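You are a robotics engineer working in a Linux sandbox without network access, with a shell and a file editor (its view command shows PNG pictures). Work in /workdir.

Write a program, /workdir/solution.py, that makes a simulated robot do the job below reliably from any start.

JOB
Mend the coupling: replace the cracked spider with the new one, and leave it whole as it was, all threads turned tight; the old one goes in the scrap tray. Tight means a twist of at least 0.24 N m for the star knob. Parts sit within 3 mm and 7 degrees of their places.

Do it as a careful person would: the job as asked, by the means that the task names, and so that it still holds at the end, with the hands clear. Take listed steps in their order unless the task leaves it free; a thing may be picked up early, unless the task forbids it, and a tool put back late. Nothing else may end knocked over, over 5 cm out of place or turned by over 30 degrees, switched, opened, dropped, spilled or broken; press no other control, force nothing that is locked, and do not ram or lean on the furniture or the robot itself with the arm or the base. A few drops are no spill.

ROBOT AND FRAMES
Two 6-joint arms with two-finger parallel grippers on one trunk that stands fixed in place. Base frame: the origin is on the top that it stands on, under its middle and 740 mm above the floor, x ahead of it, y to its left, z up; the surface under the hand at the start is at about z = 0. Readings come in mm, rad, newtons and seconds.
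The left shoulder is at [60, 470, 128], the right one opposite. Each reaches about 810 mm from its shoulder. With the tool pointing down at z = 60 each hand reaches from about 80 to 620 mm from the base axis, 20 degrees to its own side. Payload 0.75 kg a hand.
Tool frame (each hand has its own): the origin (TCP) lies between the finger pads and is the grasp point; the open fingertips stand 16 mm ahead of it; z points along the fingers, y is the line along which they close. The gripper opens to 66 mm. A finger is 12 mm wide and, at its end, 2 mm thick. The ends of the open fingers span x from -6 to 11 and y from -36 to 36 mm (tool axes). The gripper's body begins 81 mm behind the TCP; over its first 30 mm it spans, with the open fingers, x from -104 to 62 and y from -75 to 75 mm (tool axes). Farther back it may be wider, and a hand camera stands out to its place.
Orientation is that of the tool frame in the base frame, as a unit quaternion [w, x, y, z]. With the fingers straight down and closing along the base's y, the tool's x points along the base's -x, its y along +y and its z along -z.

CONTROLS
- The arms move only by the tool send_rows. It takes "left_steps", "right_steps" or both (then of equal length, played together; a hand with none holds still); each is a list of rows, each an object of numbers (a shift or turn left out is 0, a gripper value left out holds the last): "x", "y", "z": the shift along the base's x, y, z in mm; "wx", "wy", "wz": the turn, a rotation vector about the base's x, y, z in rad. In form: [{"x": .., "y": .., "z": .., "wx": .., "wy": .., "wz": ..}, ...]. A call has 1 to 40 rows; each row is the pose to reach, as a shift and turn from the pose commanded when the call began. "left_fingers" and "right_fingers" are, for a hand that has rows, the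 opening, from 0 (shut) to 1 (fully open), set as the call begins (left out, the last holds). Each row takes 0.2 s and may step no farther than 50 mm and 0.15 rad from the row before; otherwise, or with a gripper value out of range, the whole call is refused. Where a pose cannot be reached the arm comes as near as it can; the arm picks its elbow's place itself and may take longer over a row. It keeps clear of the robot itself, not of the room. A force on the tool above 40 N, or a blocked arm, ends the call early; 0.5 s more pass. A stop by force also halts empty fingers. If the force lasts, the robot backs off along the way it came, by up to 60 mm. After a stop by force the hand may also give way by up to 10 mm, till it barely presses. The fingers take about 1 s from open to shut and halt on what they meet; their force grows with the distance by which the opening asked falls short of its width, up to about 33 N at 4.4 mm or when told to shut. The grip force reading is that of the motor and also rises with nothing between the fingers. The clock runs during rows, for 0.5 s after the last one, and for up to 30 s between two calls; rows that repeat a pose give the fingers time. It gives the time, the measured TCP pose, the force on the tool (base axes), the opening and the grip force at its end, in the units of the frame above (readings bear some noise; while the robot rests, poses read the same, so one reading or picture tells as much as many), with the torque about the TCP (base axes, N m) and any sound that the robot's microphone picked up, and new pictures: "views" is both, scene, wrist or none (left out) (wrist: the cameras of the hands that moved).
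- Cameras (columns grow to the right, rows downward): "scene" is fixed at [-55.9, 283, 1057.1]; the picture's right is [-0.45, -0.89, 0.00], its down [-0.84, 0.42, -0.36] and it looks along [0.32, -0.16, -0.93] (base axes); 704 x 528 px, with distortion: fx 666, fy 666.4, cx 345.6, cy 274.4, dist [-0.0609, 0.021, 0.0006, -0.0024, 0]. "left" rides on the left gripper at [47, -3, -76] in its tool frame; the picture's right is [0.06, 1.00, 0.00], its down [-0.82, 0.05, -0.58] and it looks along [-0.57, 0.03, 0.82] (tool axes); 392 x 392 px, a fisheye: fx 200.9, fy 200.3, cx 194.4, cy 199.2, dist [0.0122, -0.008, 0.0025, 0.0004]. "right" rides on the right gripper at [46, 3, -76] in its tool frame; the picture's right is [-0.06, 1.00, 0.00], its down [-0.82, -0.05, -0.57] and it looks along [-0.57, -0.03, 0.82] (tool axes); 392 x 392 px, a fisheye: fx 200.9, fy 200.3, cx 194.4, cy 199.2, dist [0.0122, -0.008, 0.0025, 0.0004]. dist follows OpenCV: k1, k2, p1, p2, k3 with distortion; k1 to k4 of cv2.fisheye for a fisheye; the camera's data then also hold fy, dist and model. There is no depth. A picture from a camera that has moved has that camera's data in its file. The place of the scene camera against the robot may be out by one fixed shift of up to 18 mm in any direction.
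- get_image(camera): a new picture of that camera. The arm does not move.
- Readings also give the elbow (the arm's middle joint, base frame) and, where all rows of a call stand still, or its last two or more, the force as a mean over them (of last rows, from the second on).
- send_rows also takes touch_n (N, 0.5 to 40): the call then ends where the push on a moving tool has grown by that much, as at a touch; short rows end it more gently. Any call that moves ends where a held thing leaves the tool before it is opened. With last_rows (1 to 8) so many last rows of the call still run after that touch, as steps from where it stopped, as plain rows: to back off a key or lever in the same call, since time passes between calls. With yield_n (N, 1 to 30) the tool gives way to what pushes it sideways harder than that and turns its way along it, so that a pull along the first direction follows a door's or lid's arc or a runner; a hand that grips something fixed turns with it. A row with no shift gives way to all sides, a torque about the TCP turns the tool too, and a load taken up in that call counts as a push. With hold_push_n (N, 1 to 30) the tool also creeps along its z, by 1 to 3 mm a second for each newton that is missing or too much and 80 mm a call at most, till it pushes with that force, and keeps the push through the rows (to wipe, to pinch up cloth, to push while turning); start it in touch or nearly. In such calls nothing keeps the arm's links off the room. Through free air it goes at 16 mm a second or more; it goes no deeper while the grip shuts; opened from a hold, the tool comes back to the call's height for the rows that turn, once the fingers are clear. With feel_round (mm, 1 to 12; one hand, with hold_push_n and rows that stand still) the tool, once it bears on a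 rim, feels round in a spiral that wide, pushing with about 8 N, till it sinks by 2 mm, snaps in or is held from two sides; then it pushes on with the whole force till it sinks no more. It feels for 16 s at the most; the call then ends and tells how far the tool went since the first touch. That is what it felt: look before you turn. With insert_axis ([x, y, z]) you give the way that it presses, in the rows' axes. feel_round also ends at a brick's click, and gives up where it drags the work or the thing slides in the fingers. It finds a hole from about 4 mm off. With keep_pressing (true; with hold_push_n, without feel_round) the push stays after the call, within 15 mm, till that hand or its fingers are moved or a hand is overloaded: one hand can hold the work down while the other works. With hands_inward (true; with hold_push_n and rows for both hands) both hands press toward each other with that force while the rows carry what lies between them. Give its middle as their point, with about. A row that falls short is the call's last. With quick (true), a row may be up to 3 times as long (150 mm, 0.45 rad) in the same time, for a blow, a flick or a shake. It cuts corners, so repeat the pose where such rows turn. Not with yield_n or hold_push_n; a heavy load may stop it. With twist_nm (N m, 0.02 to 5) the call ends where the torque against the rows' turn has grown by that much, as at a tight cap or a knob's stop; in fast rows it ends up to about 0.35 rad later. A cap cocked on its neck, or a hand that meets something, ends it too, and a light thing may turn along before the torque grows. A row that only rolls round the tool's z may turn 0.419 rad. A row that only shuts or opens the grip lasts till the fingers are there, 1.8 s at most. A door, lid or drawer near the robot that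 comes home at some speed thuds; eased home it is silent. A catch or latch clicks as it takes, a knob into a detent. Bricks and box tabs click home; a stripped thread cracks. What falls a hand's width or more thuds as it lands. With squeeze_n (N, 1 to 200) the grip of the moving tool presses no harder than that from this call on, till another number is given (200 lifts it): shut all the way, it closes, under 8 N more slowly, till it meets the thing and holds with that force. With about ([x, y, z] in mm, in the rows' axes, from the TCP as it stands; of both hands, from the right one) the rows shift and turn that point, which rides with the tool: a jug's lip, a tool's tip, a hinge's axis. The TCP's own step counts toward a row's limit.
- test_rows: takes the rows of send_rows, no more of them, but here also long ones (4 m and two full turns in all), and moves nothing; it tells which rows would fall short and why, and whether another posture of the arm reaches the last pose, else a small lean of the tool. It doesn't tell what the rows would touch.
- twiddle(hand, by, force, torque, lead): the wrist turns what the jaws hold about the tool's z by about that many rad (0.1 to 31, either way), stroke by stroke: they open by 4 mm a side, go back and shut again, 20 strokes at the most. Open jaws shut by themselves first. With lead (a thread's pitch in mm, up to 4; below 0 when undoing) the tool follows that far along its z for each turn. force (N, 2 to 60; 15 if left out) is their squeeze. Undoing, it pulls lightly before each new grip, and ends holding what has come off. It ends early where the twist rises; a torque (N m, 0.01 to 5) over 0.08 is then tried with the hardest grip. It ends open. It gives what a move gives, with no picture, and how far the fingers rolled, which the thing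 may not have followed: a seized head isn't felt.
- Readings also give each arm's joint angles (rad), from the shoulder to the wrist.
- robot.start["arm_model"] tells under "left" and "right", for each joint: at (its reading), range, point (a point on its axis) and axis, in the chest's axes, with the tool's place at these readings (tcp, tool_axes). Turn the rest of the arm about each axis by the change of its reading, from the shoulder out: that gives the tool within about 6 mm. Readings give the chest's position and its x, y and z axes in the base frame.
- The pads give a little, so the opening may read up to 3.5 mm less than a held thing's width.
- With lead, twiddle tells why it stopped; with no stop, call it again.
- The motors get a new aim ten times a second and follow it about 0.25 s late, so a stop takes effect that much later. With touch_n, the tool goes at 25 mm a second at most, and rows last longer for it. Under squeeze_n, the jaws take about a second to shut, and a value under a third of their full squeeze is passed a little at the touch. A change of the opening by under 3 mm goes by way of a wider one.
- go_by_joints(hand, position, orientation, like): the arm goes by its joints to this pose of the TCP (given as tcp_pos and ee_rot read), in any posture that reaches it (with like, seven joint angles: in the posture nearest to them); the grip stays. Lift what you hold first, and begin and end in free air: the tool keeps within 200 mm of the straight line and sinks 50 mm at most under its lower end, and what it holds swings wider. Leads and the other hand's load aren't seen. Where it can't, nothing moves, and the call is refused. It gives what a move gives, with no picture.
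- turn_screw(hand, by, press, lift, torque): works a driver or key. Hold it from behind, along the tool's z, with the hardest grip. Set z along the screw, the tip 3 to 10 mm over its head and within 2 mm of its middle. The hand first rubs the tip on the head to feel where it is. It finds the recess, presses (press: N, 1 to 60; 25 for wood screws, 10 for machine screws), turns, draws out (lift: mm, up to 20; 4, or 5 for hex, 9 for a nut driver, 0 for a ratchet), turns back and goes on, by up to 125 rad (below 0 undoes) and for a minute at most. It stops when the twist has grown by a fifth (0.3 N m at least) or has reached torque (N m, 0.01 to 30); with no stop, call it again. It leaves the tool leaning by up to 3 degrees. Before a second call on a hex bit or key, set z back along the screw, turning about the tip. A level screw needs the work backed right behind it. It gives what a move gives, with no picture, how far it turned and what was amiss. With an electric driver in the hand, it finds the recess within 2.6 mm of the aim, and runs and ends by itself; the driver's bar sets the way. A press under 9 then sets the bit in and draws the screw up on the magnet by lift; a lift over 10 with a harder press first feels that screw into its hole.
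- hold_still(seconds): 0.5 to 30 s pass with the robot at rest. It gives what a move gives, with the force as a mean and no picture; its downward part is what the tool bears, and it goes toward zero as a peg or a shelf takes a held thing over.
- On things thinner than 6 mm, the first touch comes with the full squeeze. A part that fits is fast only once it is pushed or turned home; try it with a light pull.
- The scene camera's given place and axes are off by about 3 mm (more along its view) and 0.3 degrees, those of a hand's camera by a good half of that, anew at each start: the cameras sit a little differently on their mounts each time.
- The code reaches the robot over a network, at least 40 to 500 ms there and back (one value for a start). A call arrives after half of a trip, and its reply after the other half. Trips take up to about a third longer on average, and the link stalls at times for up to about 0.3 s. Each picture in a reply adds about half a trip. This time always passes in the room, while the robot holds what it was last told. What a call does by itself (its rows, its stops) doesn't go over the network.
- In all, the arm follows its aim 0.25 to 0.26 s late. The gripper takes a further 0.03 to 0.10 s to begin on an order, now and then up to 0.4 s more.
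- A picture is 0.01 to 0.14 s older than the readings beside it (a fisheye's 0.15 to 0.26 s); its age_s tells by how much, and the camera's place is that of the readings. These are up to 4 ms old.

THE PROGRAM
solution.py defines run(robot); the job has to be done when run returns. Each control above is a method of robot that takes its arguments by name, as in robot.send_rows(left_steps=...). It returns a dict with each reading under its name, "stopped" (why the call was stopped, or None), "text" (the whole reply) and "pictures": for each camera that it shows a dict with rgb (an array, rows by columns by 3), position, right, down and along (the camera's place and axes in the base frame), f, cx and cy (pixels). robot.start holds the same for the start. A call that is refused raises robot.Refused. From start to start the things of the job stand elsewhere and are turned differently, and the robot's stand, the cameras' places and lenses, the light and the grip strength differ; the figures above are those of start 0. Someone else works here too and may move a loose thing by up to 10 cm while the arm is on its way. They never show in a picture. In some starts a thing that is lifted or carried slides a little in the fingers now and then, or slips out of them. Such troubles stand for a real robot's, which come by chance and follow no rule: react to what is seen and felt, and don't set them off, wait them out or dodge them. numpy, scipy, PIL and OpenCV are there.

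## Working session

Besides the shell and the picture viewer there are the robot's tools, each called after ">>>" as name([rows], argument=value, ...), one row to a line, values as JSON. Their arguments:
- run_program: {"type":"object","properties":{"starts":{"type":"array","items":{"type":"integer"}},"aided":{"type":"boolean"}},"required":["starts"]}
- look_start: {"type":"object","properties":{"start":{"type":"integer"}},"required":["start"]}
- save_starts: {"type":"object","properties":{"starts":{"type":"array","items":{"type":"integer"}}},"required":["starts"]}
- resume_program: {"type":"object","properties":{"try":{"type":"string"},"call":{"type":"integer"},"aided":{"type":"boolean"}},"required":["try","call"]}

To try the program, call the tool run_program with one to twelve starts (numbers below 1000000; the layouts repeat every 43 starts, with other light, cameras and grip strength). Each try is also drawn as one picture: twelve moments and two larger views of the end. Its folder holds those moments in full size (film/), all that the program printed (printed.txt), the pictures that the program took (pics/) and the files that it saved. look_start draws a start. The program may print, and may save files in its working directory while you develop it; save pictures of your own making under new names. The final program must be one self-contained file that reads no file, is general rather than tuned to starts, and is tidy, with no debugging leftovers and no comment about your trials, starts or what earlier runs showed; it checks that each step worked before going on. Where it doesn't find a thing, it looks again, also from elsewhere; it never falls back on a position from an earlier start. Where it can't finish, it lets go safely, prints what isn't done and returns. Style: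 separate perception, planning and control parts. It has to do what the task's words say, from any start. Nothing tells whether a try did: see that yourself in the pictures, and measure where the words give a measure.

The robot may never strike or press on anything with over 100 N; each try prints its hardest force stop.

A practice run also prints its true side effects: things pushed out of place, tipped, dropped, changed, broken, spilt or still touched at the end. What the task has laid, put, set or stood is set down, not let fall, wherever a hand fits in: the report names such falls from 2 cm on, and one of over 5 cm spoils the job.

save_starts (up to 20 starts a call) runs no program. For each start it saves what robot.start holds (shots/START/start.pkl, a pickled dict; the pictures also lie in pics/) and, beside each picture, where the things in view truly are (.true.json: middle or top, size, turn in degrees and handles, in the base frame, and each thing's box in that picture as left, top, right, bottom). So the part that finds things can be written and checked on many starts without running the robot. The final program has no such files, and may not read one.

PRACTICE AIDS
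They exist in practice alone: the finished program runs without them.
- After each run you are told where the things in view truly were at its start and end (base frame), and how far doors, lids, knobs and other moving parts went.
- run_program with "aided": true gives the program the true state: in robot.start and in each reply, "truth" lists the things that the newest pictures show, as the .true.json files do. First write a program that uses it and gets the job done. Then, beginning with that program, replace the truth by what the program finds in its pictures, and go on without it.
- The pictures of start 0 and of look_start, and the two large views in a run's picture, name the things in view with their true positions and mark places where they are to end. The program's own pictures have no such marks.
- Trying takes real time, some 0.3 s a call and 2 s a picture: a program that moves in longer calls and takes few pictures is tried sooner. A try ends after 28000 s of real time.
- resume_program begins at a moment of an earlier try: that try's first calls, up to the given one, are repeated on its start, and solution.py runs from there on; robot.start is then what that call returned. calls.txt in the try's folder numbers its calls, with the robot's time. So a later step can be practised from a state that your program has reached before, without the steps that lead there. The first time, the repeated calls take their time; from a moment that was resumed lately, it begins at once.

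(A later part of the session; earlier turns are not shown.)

```bash
cd /workdir; cat runs/009*/trace.txt | grep -v settle | grep -v '25.0, 148.0] -90.0' | cut -c1-260
```

```text
[3] mount 0.88 [ 0.16  0.9  -0.72]
[4] fix [-1.04 -1.29  1.92] [0.06 0.92 1.25] 230 0.86
[6] fix [ 1.47  0.02 -2.19] [0.07 0.03 0.14] 314 0.85
[10] fix [ 0.65 -0.52  0.13] [-0.81 -0.55  0.37] 231 0.73
[11] at [ 0.35  0.24 -1.14 -0.   -0.    0.  ] [ 1.09  0.13  1.63 -0.01  1.38  2.68]
[12] stroke 0 [ 245.41 -125.27  162.6 ] 30.7 [-0.1 -2.8  2.9] [0.21, -0.06, -0.05] -2.75
[13]    truth star knob [245.0, -125.0, 149.0] -139.0 0 [138.0, 159.0] {}
[15] stroke 1 [ 245.   -125.68  160.59] 30.8 [-0.5 -1.8 -0.7] [0.27, -0.16, -0.04] -2.75
[17] stroke 2 [ 244.6  -125.88  160.79] 30.6 [ 0.7 -0.6 -2.8] [0.31, -0.13, -0.06] -2.74
[18]    truth star knob [245.0, -125.0, 151.0] 100.0 0 [140.0, 161.0] {}
[20] stroke 3 [ 244.8  -125.77  161.99] 30.7 [-0.2 -2.2 -0.5] [0.26, -0.19, -0.04] -2.75
[22] stroke 4 [ 244.6  -125.87  162.59] 31.0 [-1.8 -4.1 -0.4] [0.27, -0.15, -0.05] -2.75
[23]    pull 0.29 [  0.1  -3.  -24.5] 30.6
[25]    truth star knob [245.0, -125.0, 153.0] -21.0 0 [142.0, 163.0] {}
[27] stroke 5 [ 244.5  -125.87  160.49] 31.0 [0.9 0.6 0.2] [0.07, -0.51, -0.03] -2.75
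[28]    pull 0.29 [ -0.7  -2.2 -26.4] 30.7
[31] stroke 6 [ 244.6  -126.17  161.29] 31.1 [0.8 1.  0. ] [0.07, -0.42, 0.0] -2.75
[32]    pull 0.3 [  0.1  -0.7 -28.6] 30.6
[34]    truth star knob [245.0, -125.0, 155.0] -141.0 0 [144.0, 165.0] {}
[36] stroke 7 [ 243.6  -125.57  162.5 ] 29.8 [-1.9 -4.  -0.5] [0.17, -0.16, -0.01] -2.76
[37]    pull 11.04 [-0.3 -0.2 -4.1] 29.8
[39]    truth star knob [245.0, -122.0, 194.0] 160.0 4 [182.0, 206.0] {}
[46]    truth star knob [130.0, -201.0, 27.0] 13.0 3 [15.0, 38.0] {}
[47]    set [ 129.32 -199.94   27.47] [1.1 1.1 3.2]
[48]    set [ 129.43 -199.65   24.44] [1.2 0.4 3.7]
[49]    set [ 129.35 -199.76   21.02] [0.9 0.1 3.6]
[52]    truth star knob [125.0, -200.0, 11.0] 13.0 0 [0.0, 21.0] {}
[60] at [ 0.75 -0.32 -2.03 -0.    0.   -0.  ] [ 1.22  0.66  0.79 -0.01  1.68  2.81]
[61] stroke 0 [244.36  23.89 162.19] 30.5 [ 1.8  4.3 -0.1] [-0.04, 0.19, -0.02] -2.76
[63] stroke 1 [243.66  23.49 163.89] 30.7 [ -2.5  -9.9 -10.7] [0.23, 0.0, -0.03] -2.76
[65] stroke 2 [243.66  23.49 167.39] 30.4 [3.  6.5 2.2] [0.07, 0.16, -0.04] -2.76
[67] stroke 3 [243.96  23.19 168.2 ] 30.5 [ 0.4 -0.1 -3.7] [0.14, 0.11, -0.04] -2.76
[69] stroke 4 [244.26  23.59 170.69] 30.4 [ -3.8 -13.3  -9.4] [0.37, 0.25, -0.02] -2.76
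[70]    pull 0.25 [ -6.  -17.  -23.2] 30.9
[73] stroke 5 [243.96  23.59 169.99] 30.9 [-0.6 -1.5 -1.3] [0.06, 0.14, -0.09] -2.76
[74]    pull 0.25 [ -6.1 -17.2 -23.9] 31.0
[77] stroke 6 [243.66  22.99 169.39] 30.9 [ -3.1 -10.1 -11.1] [0.22, 0.07, -0.01] -2.76
[78]    pull 0.23 [ -6.8 -20.9 -31.2] 30.9
[81] stroke 7 [244.87  23.89 177.38] 30.8 [3.8 8.3 3.8] [-0.18, 0.11, 0.0] -2.76
[82]    pull 19.26 [ -4.7 -15.7  -6. ] 30.8
[84]    truth star knob [245.0, 26.0, 206.0] 165.0 1 [195.0, 217.0] {}
[84]    truth star knob [125.0, -200.0, 11.0] 13.0 0 [0.0, 21.0] {}
[91]    truth star knob [196.0, -190.0, 31.0] 0.0 3 [19.0, 43.0] {}
[91]    truth star knob [125.0, -200.0, 11.0] 13.0 0 [0.0, 21.0] {}
[92]    set [ 194.78 -190.45   47.56] [-2.9 -7.6 35.6]
[93] send_rows {'views': 'none'} clock: 216.4 | stops so far: 1, the hardest at 40 N | stopped in row 1 (right hand): the force on the tool passed its limit at 40 N (the readings are from after the stop); the commanded pose is now the measured one
[93]    set [ 195.9  -188.97   46.43] [ 0.5  1.1 -0.6]
[94]    set [ 196.1  -188.47   46.43] [-0.4 -1.6  3.6]
[97]    truth star knob [196.0, -209.0, 16.0] -7.0 90 [0.0, 32.0] {}
[97]    truth star knob [125.0, -200.0, 11.0] 13.0 0 [0.0, 21.0] {}
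[109] grip bearing bridge 35.5 32.7 [-1.3 -3.5  2.6]
[110]    truth bearing bridge [245.0, -50.0, 131.0] -90.0 0 [125.0, 137.0] {}
[111]   lift [243.85 -50.09 146.83] [-3.6 -7.2 -6. ] 35.5
[112]   lift [243.95 -49.98 155.05] [-2.2 -7.  -5.9] 35.5
[113]   lift [244.24 -49.97 164.27] [-3.  -6.8 -5.1] 35.5
[114]   lift [243.94 -49.87 173.59] [-3.3 -6.2 -5.7] 35.5
[115]    truth bearing bridge [245.0, -50.0, 162.0] -90.0 1 [154.0, 169.0] {}
[118]    truth bearing bridge [245.0, -50.0, 194.0] -90.0 1 [187.0, 201.0] {}
[124]    truth bearing bridge [256.0, -326.0, 28.0] -144.0 14 [0.0, 56.0] {}
[125]    set [ 256.47 -325.99   38.5 ] [-3.8 -3.5 25. ]
[126]    set [ 256.87 -325.2    37.18] [-8.9 -6.5 30.7]
[127]    set [ 257.88 -324.24   33.04] [-3.1 -1.7 24.4]
[130]    truth bearing bridge [256.0, -323.0, 26.0] -144.0 15 [-2.0, 54.0] {}
[153] grip upper hub 50.9 33.0 [-1.4 -3.9  0.8]
[154]    truth upper hub [245.0, -50.0, 114.0] -90.0 0 [77.0, 151.0] {}
[155]   lift [243.67 -50.45 119.94] [-1.1 -0.9 -4.8] 50.9
[156]   lift [243.77 -50.54 125.06] [ 0.8  1.8 -8.6] 50.9
[157]   lift [243.66 -51.22 133.38] [-1.  -1.1 -6.1] 50.9
[158]   lift [243.36 -52.01 140.1 ] [ 0.2  0.4 -6.2] 50.9
[159]    truth upper hub [244.0, -52.0, 138.0] -89.0 2 [100.0, 176.0] {}
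[162]    truth upper hub [247.0, -50.0, 202.0] -89.0 2 [164.0, 240.0] {}
[168]    truth upper hub [113.0, -121.0, 46.0] -67.0 1 [9.0, 84.0] {}
[169]    set [ 110.88 -121.53   46.32] [0.4 0.3 1.4]
[170]    set [ 110.89 -121.14   43.2 ] [0.5 0.7 1.7]
[171]    set [ 111.   -120.85   39.97] [-0.6 -0.4  5.8]
[174]    truth upper hub [113.0, -120.0, 37.0] -67.0 0 [0.0, 74.0] {}
[197] grip cracked spider 51.7 32.7 [-0.2  0.4  4.3]
[198]    truth cracked spider [245.0, -50.0, 89.0] -90.0 11 [75.0, 103.0] {}
[199]   lift [243.06 -51.54  96.32] [-1.7 -5.8 -5.4] 51.7
[200]   lift [242.45 -51.91 102.75] [-1.3 -2.7 -4. ] 51.7
[201]   lift [242.24 -52.4  108.47] [ 0.3  0.4 -4.6] 51.7
[202]   lift [242.84 -51.27 117.79] [-0.2  1.9 -5.4] 51.7
[203]    truth cracked spider [244.0, -51.0, 113.0] -89.0 9 [100.0, 126.0] {}
[206]    truth cracked spider [246.0, -47.0, 203.0] -89.0 10 [189.0, 216.0] {}
[212]    truth cracked spider [344.0, -180.0, 21.0] -104.0 12 [6.0, 35.0] {}
[213]    set [ 342.39 -180.46   22.4 ] [1.  0.7 2.8]
[214]    set [ 342.99 -180.18   18.26] [0.3 0.1 2.2]
[215]    set [ 343.19 -180.08   17.46] [0.6 1.  9.9]
[218]    truth cracked spider [344.0, -179.0, 8.0] -105.0 0 [0.0, 16.0] {}
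```

```bash
cd /workdir && ls -la . src runs runs/009_start21 && wc -l src/*.py *.py
```

```text
.:
total 116
drwxr-xr-x  9 agent agent  4096 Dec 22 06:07 .
drwxr-xr-x 22 root  root   4096 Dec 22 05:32 ..
drwxr-xr-x  2 agent agent  4096 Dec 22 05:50 __pycache__
-rw-r--r--  1 agent agent   256 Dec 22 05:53 build.py
-rw-r--r--  1 agent agent  1385 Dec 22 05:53 dev.py
-rw-r--r--  1 agent agent   670 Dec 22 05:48 dev0.py
-rw-r--r--  1 agent agent   872 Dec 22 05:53 devhook.py
-rw-r--r--  1 agent agent  1349 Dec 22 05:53 exp1.py
-rw-r--r--  1 agent agent  2642 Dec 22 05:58 exp2.py
-rw-r--r--  1 agent agent  3479 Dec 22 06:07 exp3.py
-rw-r--r--  1 agent agent  1423 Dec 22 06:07 exp_common.py
-rw-r--r--  1 agent agent  1728 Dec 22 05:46 kin0.py
-rw-r--r--  1 agent agent   772 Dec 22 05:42 mont.py
drwxr-xr-x  2 agent agent  4096 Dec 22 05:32 pics
drwxr-xr-x 12 agent agent  4096 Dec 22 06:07 runs
drwxr-xr-x 48 agent agent  4096 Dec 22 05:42 shots
-rw-r--r--  1 agent agent 36213 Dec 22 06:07 solution.py
drwxr-xr-x  2 agent agent  4096 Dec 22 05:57 src
drwxr-xr-x  3 agent agent  4096 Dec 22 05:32 start0
drwxr-xr-x  2 agent agent  4096 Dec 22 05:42 v

runs:
total 48
drwxr-xr-x 12 agent agent 4096 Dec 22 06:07 .
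drwxr-xr-x  9 agent agent 4096 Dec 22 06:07 ..
drwxr-xr-x  3 agent agent 4096 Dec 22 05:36 002_start1
drwxr-xr-x  4 agent agent 4096 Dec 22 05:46 005_start0
drwxr-xr-x  4 agent agent 4096 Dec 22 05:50 006_start0
drwxr-xr-x  4 agent agent 4096 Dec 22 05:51 006_start2
drwxr-xr-x  4 agent agent 4096 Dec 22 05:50 006_start4
drwxr-xr-x  4 agent agent 4096 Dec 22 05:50 006_start7
drwxr-xr-x  4 agent agent 4096 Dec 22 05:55 007_start0
drwxr-xr-x  4 agent agent 4096 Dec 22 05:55 007_start2
drwxr-xr-x  4 agent agent 4096 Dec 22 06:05 008_start21
drwxr-xr-x  4 agent agent 4096 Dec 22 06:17 009_start21

runs/009_start21:
total 39368
drwxr-xr-x  4 agent agent     4096 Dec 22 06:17 .
drwxr-xr-x 12 agent agent     4096 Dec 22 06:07 ..
-rw-r--r--  1 agent agent     5081 Jan  1  1970 calls.txt
drwxr-xr-x  2 agent agent     4096 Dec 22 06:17 film
-rw-r--r--  1 agent agent  1411763 Jan  1  1970 film.png
-rw-r--r--  1 agent agent 38825655 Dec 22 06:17 log.pkl
drwxr-xr-x  2 agent agent     4096 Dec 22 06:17 pics
-rw-r--r--  1 agent agent        0 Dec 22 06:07 printed.txt
-rw-r--r--  1 agent agent    36213 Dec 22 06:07 solution.py
-rw-r--r--  1 agent agent     9690 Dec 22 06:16 trace.txt

src:
total 48
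drwxr-xr-x 2 agent agent  4096 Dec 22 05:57 .
drwxr-xr-x 9 agent agent  4096 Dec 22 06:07 ..
-rw-r--r-- 1 agent agent  5972 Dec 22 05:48 a_geometry.py
-rw-r--r-- 1 agent agent   201 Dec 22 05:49 b_parts.py
-rw-r--r-- 1 agent agent 10638 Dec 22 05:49 c_edges.py
-rw-r--r-- 1 agent agent  3604 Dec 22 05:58 d_hand.py
-rw-r--r-- 1 agent agent 10024 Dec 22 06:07 f_arm.py
  161 src/a_geometry.py
    4 src/b_parts.py
  210 src/c_edges.py
   62 src/d_hand.py
  203 src/f_arm.py
    4 build.py
   25 dev.py
   12 dev0.py
   15 devhook.py
   18 exp1.py
   39 exp2.py
   49 exp3.py
   20 exp_common.py
   34 kin0.py
   15 mont.py
  724 solution.py
 1595 total
```

```bash
cd /workdir && cat src/a_geometry.py src/b_parts.py src/c_edges.py
```

```text
import itertools
from dataclasses import dataclass, field

import cv2
import numpy as np
from scipy import ndimage
from scipy.spatial.transform import Rotation

# ======================================================================================
# Geometry. Lengths are in mm and angles in rad; a pose is a 4 x 4 matrix.
# ======================================================================================

DEG = np.pi / 180
UP = np.array([0.0, 0.0, 1.0])


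def pose(position=(0, 0, 0), rotation=None):
    T = np.eye(4)
    T[:3, 3] = position
    if rotation is not None:
        T[:3, :3] = rotation
    return T


def turn(vector):
    return Rotation.from_rotvec(vector).as_matrix()


def turn_vector(rotation):
    return Rotation.from_matrix(rotation).as_rotvec()


def upright(position, yaw=0.0):
    return pose(position, turn(UP * yaw))


def inverse(T):
    return pose(-T[:3, :3].T @ T[:3, 3], T[:3, :3].T)


def apply(T, points):
    return np.asarray(points, float) @ T[:3, :3].T + T[:3, 3]


def shifted(T, shift):
    return pose(T[:3, 3] + shift, T[:3, :3])


def nudged(T, step):
    """T shifted by step[:3] and turned about its own origin by step[3:], in the outer frame's axes."""
    return pose(T[:3, 3] + step[:3], turn(step[3:6]) @ T[:3, :3])


def difference(T, reference):
    """The step that nudges reference into T."""
    return np.r_[T[:3, 3] - reference[:3, 3], turn_vector(T[:3, :3] @ reference[:3, :3].T)]


def yaw_of(T):
    return np.arctan2(T[1, 0] - T[0, 1], T[0, 0] + T[1, 1])


def tilt_of(T):
    return np.arccos(np.clip(T[2, 2], -1, 1))


def wrap(angle, period=2 * np.pi):
    return (angle + period / 2) % period - period / 2


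def heading(angle):
    return np.array([np.cos(angle), np.sin(angle)])


def norm(vectors):
    return np.linalg.norm(vectors, axis=-1)


def unit(vectors):
    return vectors / np.maximum(norm(vectors), 1e-9)[..., None]


def circle(radius, centre=(0, 0), count=24):
    return heading(np.arange(count) * 2 * np.pi / count).T * radius + centre


def arc(radius, first, last, count, centre=(0, 0)):
    return heading(np.linspace(first, last, count)).T * radius + centre


def rounded_box(length, width, radius, count=4):
    x, y = length / 2 - radius, width / 2 - radius
    corners = [(x, y), (-x, y), (-x, -y), (x, -y)]
    points = np.vstack([arc(radius, k * np.pi / 2, (k + 1) * np.pi / 2, count, c) for k, c in enumerate(corners)])
    return points[norm(points - np.roll(points, 1, 0)) > 1e-6]


def turned_2d(points, angle):
    return points @ turn(UP * angle)[:2, :2].T


class Prism:
    """An upright solid of one material: an anticlockwise outline, less its holes, from z0 to z1."""

    def __init__(self, material, outline, z0, z1, holes=(), trust=1.0):
        self.material, self.z0, self.z1, self.trust = material, z0, z1, trust
        loops = [np.asarray(outline, float)] + [np.asarray(hole, float)[::-1] for hole in holes]
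        self.outline = loops[0]
        self.start = np.vstack(loops)
        self.run = np.vstack([np.roll(loop, -1, 0) - loop for loop in loops])
        self.normal = unit(self.run[:, ::-1] * [1, -1])
        before = unit(np.vstack([loop - np.roll(loop, 1, 0) for loop in loops]))
        self.normal_before = before[:, ::-1] * [1, -1]
        self.centre = np.r_[(loops[0].min(0) + loops[0].max(0)) / 2, (z0 + z1) / 2]
        self.radius = np.hypot(norm(loops[0] - self.centre[:2]).max(), (z1 - z0) / 2)

    def hit(self, eye, rays):
        """Distance along each unit ray to this solid, inf where it misses."""
        distance = np.full(len(rays), np.inf)
        offset = self.centre - eye
        near = np.flatnonzero(offset @ offset - (rays @ offset) ** 2 < self.radius ** 2)
        if len(near) == 0:
            return distance
        d, rel = rays[near], self.start - eye[:2]
        with np.errstate(divide="ignore", invalid="ignore"):
            cross = np.outer(d[:, 0], self.run[:, 1]) - np.outer(d[:, 1], self.run[:, 0])
            t = (rel[:, 0] * self.run[:, 1] - rel[:, 1] * self.run[:, 0]) / cross
            along = (np.outer(d[:, 1], rel[:, 0]) - np.outer(d[:, 0], rel[:, 1])) / cross
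            crossing = (along >= 0) & (along < 1) & (t > 0)
            z = eye[2] + t * d[:, 2:]
            best = np.where(crossing & (z >= self.z0) & (z <= self.z1), t, np.inf).min(1)
            if not self.z0 <= eye[2] <= self.z1:
                cap = (np.clip(eye[2], self.z0, self.z1) - eye[2]) / d[:, 2]
                inside = (crossing & (t > cap[:, None])).sum(1) % 2 == 1
                best = np.where(inside & (cap > 0), np.minimum(best, cap), best)
        distance[near] = best
        return distance

    def contour(self, eye, spacing):
        """Points and tangents along the edges at which the solid ends, as seen from eye."""
        rel = eye[:2] - self.start
        facing = (rel * self.normal).sum(1) > 0
        lengths = norm(self.run)
        ends = np.cumsum(lengths)
        marks = np.arange(spacing / 2, ends[-1], spacing)
        side = np.searchsorted(ends, marks)
        xy = self.start[side] + self.run[side] * (1 - (ends[side] - marks) / lengths[side])[:, None]
        tangent = np.c_[unit(self.run[side]), np.zeros(len(side))]
        points, tangents = [], []
        for z, cap_seen in ((self.z1, eye[2] > self.z1), (self.z0, eye[2] < self.z0)):
            keep = facing[side] != cap_seen
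            points.append(np.c_[xy[keep], np.full(keep.sum(), z)])
            tangents.append(tangent[keep])
        heights = np.arange(self.z0 + spacing / 2, self.z1, spacing)
        for corner in self.start[facing != ((rel * self.normal_before).sum(1) > 0)]:
            points.append(np.c_[np.tile(corner, (len(heights), 1)), heights])
            tangents.append(np.tile(UP, (len(heights), 1)))
        return np.vstack(points), np.vstack(tangents)

    def corners(self):
        return np.vstack([np.c_[self.outline, np.full(len(self.outline), z)] for z in (self.z0, self.z1)])


MAT, BLUE, ORANGE, STEEL, BLACK, RED, BROWN, BRASS = range(8)
COLOURS = [(105, 128, 98), (85, 110, 140), (235, 140, 50), (150, 148, 140), (50, 48, 48), (215, 50, 45), (150, 100, 50), (130, 105, 35)]


# ======================================================================================
# Perception, part 1: cameras, and fitting the outline of a model to a picture.
# ======================================================================================

class View:
    """One picture with its lens. All that it measures is in the frame in which `pose` is given."""

    def __init__(self, picture):
        self.rgb = np.asarray(picture["rgb"], np.float32)
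        axes = np.c_[picture["right"], picture["down"], picture["along"]]
        self.pose = pose(picture["position"], Rotation.from_matrix(axes).as_matrix())
        self.focal = np.array([picture["f"], picture.get("fy", picture["f"])])
        self.middle = np.array([picture["cx"], picture["cy"]])
        self.fisheye = picture.get("model") == "fisheye"
        self.dist = np.array(picture.get("dist", np.zeros(5)), float)
        self.open = np.ones(self.rgb.shape[:2], bool)
        self.open[:3] = self.open[-3:] = self.open[:, :3] = self.open[:, -3:] = False
        if self.fisheye:
            rows, columns = np.indices(self.open.shape)
            self.open &= np.hypot(columns - self.middle[0], rows - self.middle[1]) < 1.03 * self.focal[0]

    @property
    def eye(self):
        return self.pose[:3, 3]

    def project(self, points):
        p = apply(inverse(self.pose), np.atleast_2d(points))
        k = self.dist
        if self.fisheye:
            r = np.maximum(norm(p[:, :2]), 1e-9)
            a = np.minimum(np.arctan2(r, p[:, 2]), 1.5)
            xy = p[:, :2] * (a * np.polyval([k[3], k[2], k[1], k[0], 1], a * a) / r)[:, None]
        else:
            xy = np.clip(p[:, :2] / np.maximum(p[:, 2:], 1e-3), -2, 2)
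            r2, (x, y) = (xy ** 2).sum(1), xy.T
            xy = xy * np.polyval([k[4], k[1], k[0], 1], r2)[:, None] + np.c_[
                2 * k[2] * x * y + k[3] * (r2 + 2 * x * x), k[2] * (r2 + 2 * y * y) + 2 * k[3] * x * y]
        return xy * self.focal + self.middle

    def rays(self, pixels):
        flat = ((np.atleast_2d(pixels) - self.middle) / self.focal).astype(float)
        if self.fisheye:
            r = np.maximum(norm(flat), 1e-9)
            a = np.minimum(r, 1.5)
            for _ in range(3):
                a = np.minimum(r / np.polyval([*self.dist[3::-1], 1], a * a), 1.5)
            d = np.c_[flat * (np.sin(a) / r)[:, None], np.cos(a)]
        else:
            d = unit(np.c_[cv2.undistortPoints(flat[:, None], np.eye(3), self.dist)[:, 0], np.ones(len(flat))])
        return d @ self.pose[:3, :3].T

    def on_level(self, pixels, z):
        d = self.rays(pixels)
        return self.eye + d * ((z - self.eye[2]) / np.minimum(d[:, 2], -1e-3))[:, None]

    def sees(self, pixels):
        column, row = np.rint(pixels).astype(int).T
        return self.open[np.clip(row, 0, self.open.shape[0] - 1), np.clip(column, 0, self.open.shape[1] - 1)]

    def colours(self, pixels):
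        grid = np.asarray(pixels, np.float32)
        flat = grid.reshape(-1, 2)
        padded = np.resize(flat, (-(-max(len(flat), 1) // 256) * 256, 2)).reshape(-1, 256, 2)
        found = cv2.remap(self.rgb, padded, None, cv2.INTER_LINEAR, borderMode=cv2.BORDER_REPLICATE)
        return found.reshape(-1, 3)[:len(flat)].reshape(grid.shape[:-1] + (3,))

    def hide(self, points, margin=2):
        """Take the convex hull of these points out of what the picture is trusted to show."""
        hull = cv2.convexHull(np.rint(self.project(points)).astype(np.int32))
        covered = cv2.fillConvexPoly(np.zeros(self.open.shape, np.uint8), hull, 1)
        self.open &= cv2.dilate(covered, np.ones((2 * margin + 1,) * 2, np.uint8)) == 0


def tones(rgb):
    """Redness, blueness and lightness as logarithms: differences of these do not depend on the light."""
    r, g, b = np.moveaxis(np.log(np.asarray(rgb, np.float32) + 10), -1, 0)
    return np.stack([r - g, b - g, (r + g + b) / 3], -1)


@dataclass
class Body:
    solids: list
    pose: np.ndarray = field(default_factory=lambda: np.eye(4))

    def corners(self):
        return apply(self.pose, np.vstack([solid.corners() for solid in self.solids]))


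def cast(eye, rays, bodies):
    """Distance to, and material of, the first thing on each ray; the bench top lies at z = 0."""
    distance = np.where(rays[:, 2] < -1e-3, eye[2] / np.maximum(-rays[:, 2], 1e-3), 1e6)
    material = np.full(len(rays), MAT)
    for body in bodies:
        local_eye, local_rays = apply(inverse(body.pose), eye), rays @ body.pose[:3, :3]
        for solid in body.solids:
            t = solid.hit(local_eye, local_rays)
            material[t < distance] = solid.material
            distance = np.minimum(distance, t)
    return distance, material


@dataclass
class Outline:
    """The visible edges of a body: points and tangents in its frame, and the colour step across each."""
    points: np.ndarray
    tangents: np.ndarray
    steps: np.ndarray
    trust: np.ndarray

    def in_picture(self, view, body_pose):
        pixels = view.project(apply(body_pose, self.points))
        along = unit(view.project(apply(body_pose, self.points + 0.1 * self.tangents)) - pixels)
        return pixels, along[:, ::-1] * [1, -1]


def outline_of(view, body, others=(), spacing=3.0):
    """Edges of the body that the view shows against another material, `spacing` pixels apart."""
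    eye = apply(inverse(body.pose), view.eye)
    pieces = [solid.contour(eye, max(0.8, spacing * norm(solid.centre - eye) / view.focal[0])) for solid in body.solids]
    points, tangents = (np.vstack(column) for column in zip(*pieces))
    trust = np.concatenate([np.full(len(p), solid.trust) for solid, (p, _) in zip(body.solids, pieces)])
    pixels, across = Outline(points, tangents, None, None).in_picture(view, body.pose)
    keep = np.flatnonzero(view.sees(pixels + 2 * across) & view.sees(pixels - 2 * across) & (trust > 0))
    reach = apply(body.pose, points[keep]) - view.eye
    rays = np.vstack([unit(reach)] + [view.rays(pixels[keep] + k * across[keep]) for k in (-1.2, 1.2)])
    distance, material = (a.reshape(3, -1) for a in cast(view.eye, rays, [body, *others]))
    good = (distance[0] > norm(reach) - 1.0) & (material[1] != material[2])
    steps = TONES[material[2]] - TONES[material[1]]
    steps[:, 2] *= np.where((material[1] == STEEL) | (material[2] == STEEL), 0.08, 0.3)
    steps[(material[1:] == BLACK).any(0), 2] *= 3
    keep = keep[good]
    return Outline(points[keep], tangents[keep], unit(steps[good]), trust[keep])


def find_edges(view, pixels, across, steps, reach):
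    """Search across each model edge for its colour step. Returns the offsets in pixels and their weights."""
    offsets = np.arange(-reach - 2.5, reach + 2.6, 0.5)
    line = pixels[:, None] + across[:, None] * offsets[:, None]
    beside = across[:, None, ::-1] * [0.8, -0.8]
    rgb = (view.colours(line) + view.colours(line + beside) + view.colours(line - beside)) / 3
    level = (tones(rgb) * steps[:, None]).sum(-1)
    score = (level[:, 8:] + level[:, 6:-2] - level[:, 2:-6] - level[:, :-8]) / 2
    peak = (score[:, 1:-1] >= score[:, :-2]) & (score[:, 1:-1] > score[:, 2:])
    liking = np.where(peak, score[:, 1:-1], 0) * np.exp(-0.5 * (offsets[5:-5] / reach) ** 2)
    rows, best = np.arange(len(pixels)), liking.argmax(1)
    strength = np.where(liking[rows, best] > 0, score[rows, best + 1], 0)
    window = rgb[rows[:, None], best[:, None] + np.arange(11)]
    jump = window[:, 9] - window[:, 1]
    slope = np.maximum((np.diff(window, axis=1) * jump[:, None]).sum(-1), 0) ** 2 + 1e-9
    offset = offsets[5:-5][best] + slope @ (np.arange(10) - 4.5) / slope.sum(1) / 2
    weight = np.clip((strength - 0.03) / 0.12, 0, 1) * view.sees(pixels + across * offset[:, None])
    return offset, weight


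def best_shift(view, outline, body_pose, reach):
    """The shift of the whole outline in the picture, up to `reach` pixels, that meets most of its edges."""
    pixels, across = outline.in_picture(view, body_pose)
    grid = np.arange(-reach, reach + 0.1, 1.5)
    shifts = np.stack(np.meshgrid(grid, grid), -1).reshape(-1, 2)
    pick = slice(None, None, 1 + len(pixels) // 250)
    spots, step = pixels[pick, None] + shifts, 2.5 * across[pick, None]
    change = ((tones(view.colours(spots + step)) - tones(view.colours(spots - step))) * outline.steps[pick, None]).sum(-1)
    return shifts[np.clip(change, -0.05, 0.3).sum(0).argmax()]


@dataclass
class Fit:
    pose: np.ndarray
    count: int = 0
    support: float = 0.0
    information: np.ndarray = field(default_factory=lambda: np.zeros((6, 6)))


def pixel_jacobian(view, points, pivot):
    """How the points' pixels move with a shift, and a turn about the pivot, of their body: n x 2 x 6."""
    base = view.project(points)
    by_shift = np.stack([(view.project(points + 0.01 * axis) - base) / 0.01 for axis in np.eye(3)], -1)
    return np.concatenate([by_shift, np.cross((points - pivot)[:, None], by_shift)], -1)


def fit_body(view, body, spread, others=(), reaches=(6, 4, 3, 2, 2), search=0):
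    """Move the body's pose, within the prior `spread` (six sigmas or a covariance), onto the picture's edges."""
    prior = np.linalg.inv(np.diag(np.square(spread)) if np.ndim(spread) == 1 else spread)
    T, result = body.pose, Fit(body.pose)
    for stage, reach in enumerate(((0,) if search else ()) + tuple(reaches)):
        if stage < 2 or stage % 2 == 1:
            outline = outline_of(view, Body(body.solids, T), others)
        if len(outline.points) < 8:
            return Fit(T)
        pixels, across = outline.in_picture(view, T)
        if reach == 0:
            offset, weight = across @ best_shift(view, outline, T, search), np.ones(len(pixels))
        else:
            offset, weight = find_edges(view, pixels, across, outline.steps, reach)
        J = np.einsum("ni,nij->nj", across, pixel_jacobian(view, apply(T, outline.points), T[:3, 3]))
        step, pull = np.zeros(6), prior @ difference(T, body.pose)
        for scale in np.geomspace(max(reach, 2) * 0.7, max(reach * 0.2, 0.5), 5) if reach else (50,):
            w = weight * outline.trust / (1 + ((offset - J @ step) / scale) ** 2) ** 2
            information = (J.T * w) @ J / max(0.8, scale) ** 2 if reach else (J.T * w) @ J / len(w)
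            gradient = (J.T * w) @ offset / max(0.8, scale) ** 2 if reach else (J.T * w) @ offset / len(w)
            step = np.linalg.solve(information + prior, gradient - pull)
        T = nudged(T, step)
        met = (weight > 0.3) & (np.abs(offset - J @ step) < 1.0)
        result = Fit(T, int(met.sum()), float(met.mean()), information)
    return result


TONES = tones(COLOURS)
```

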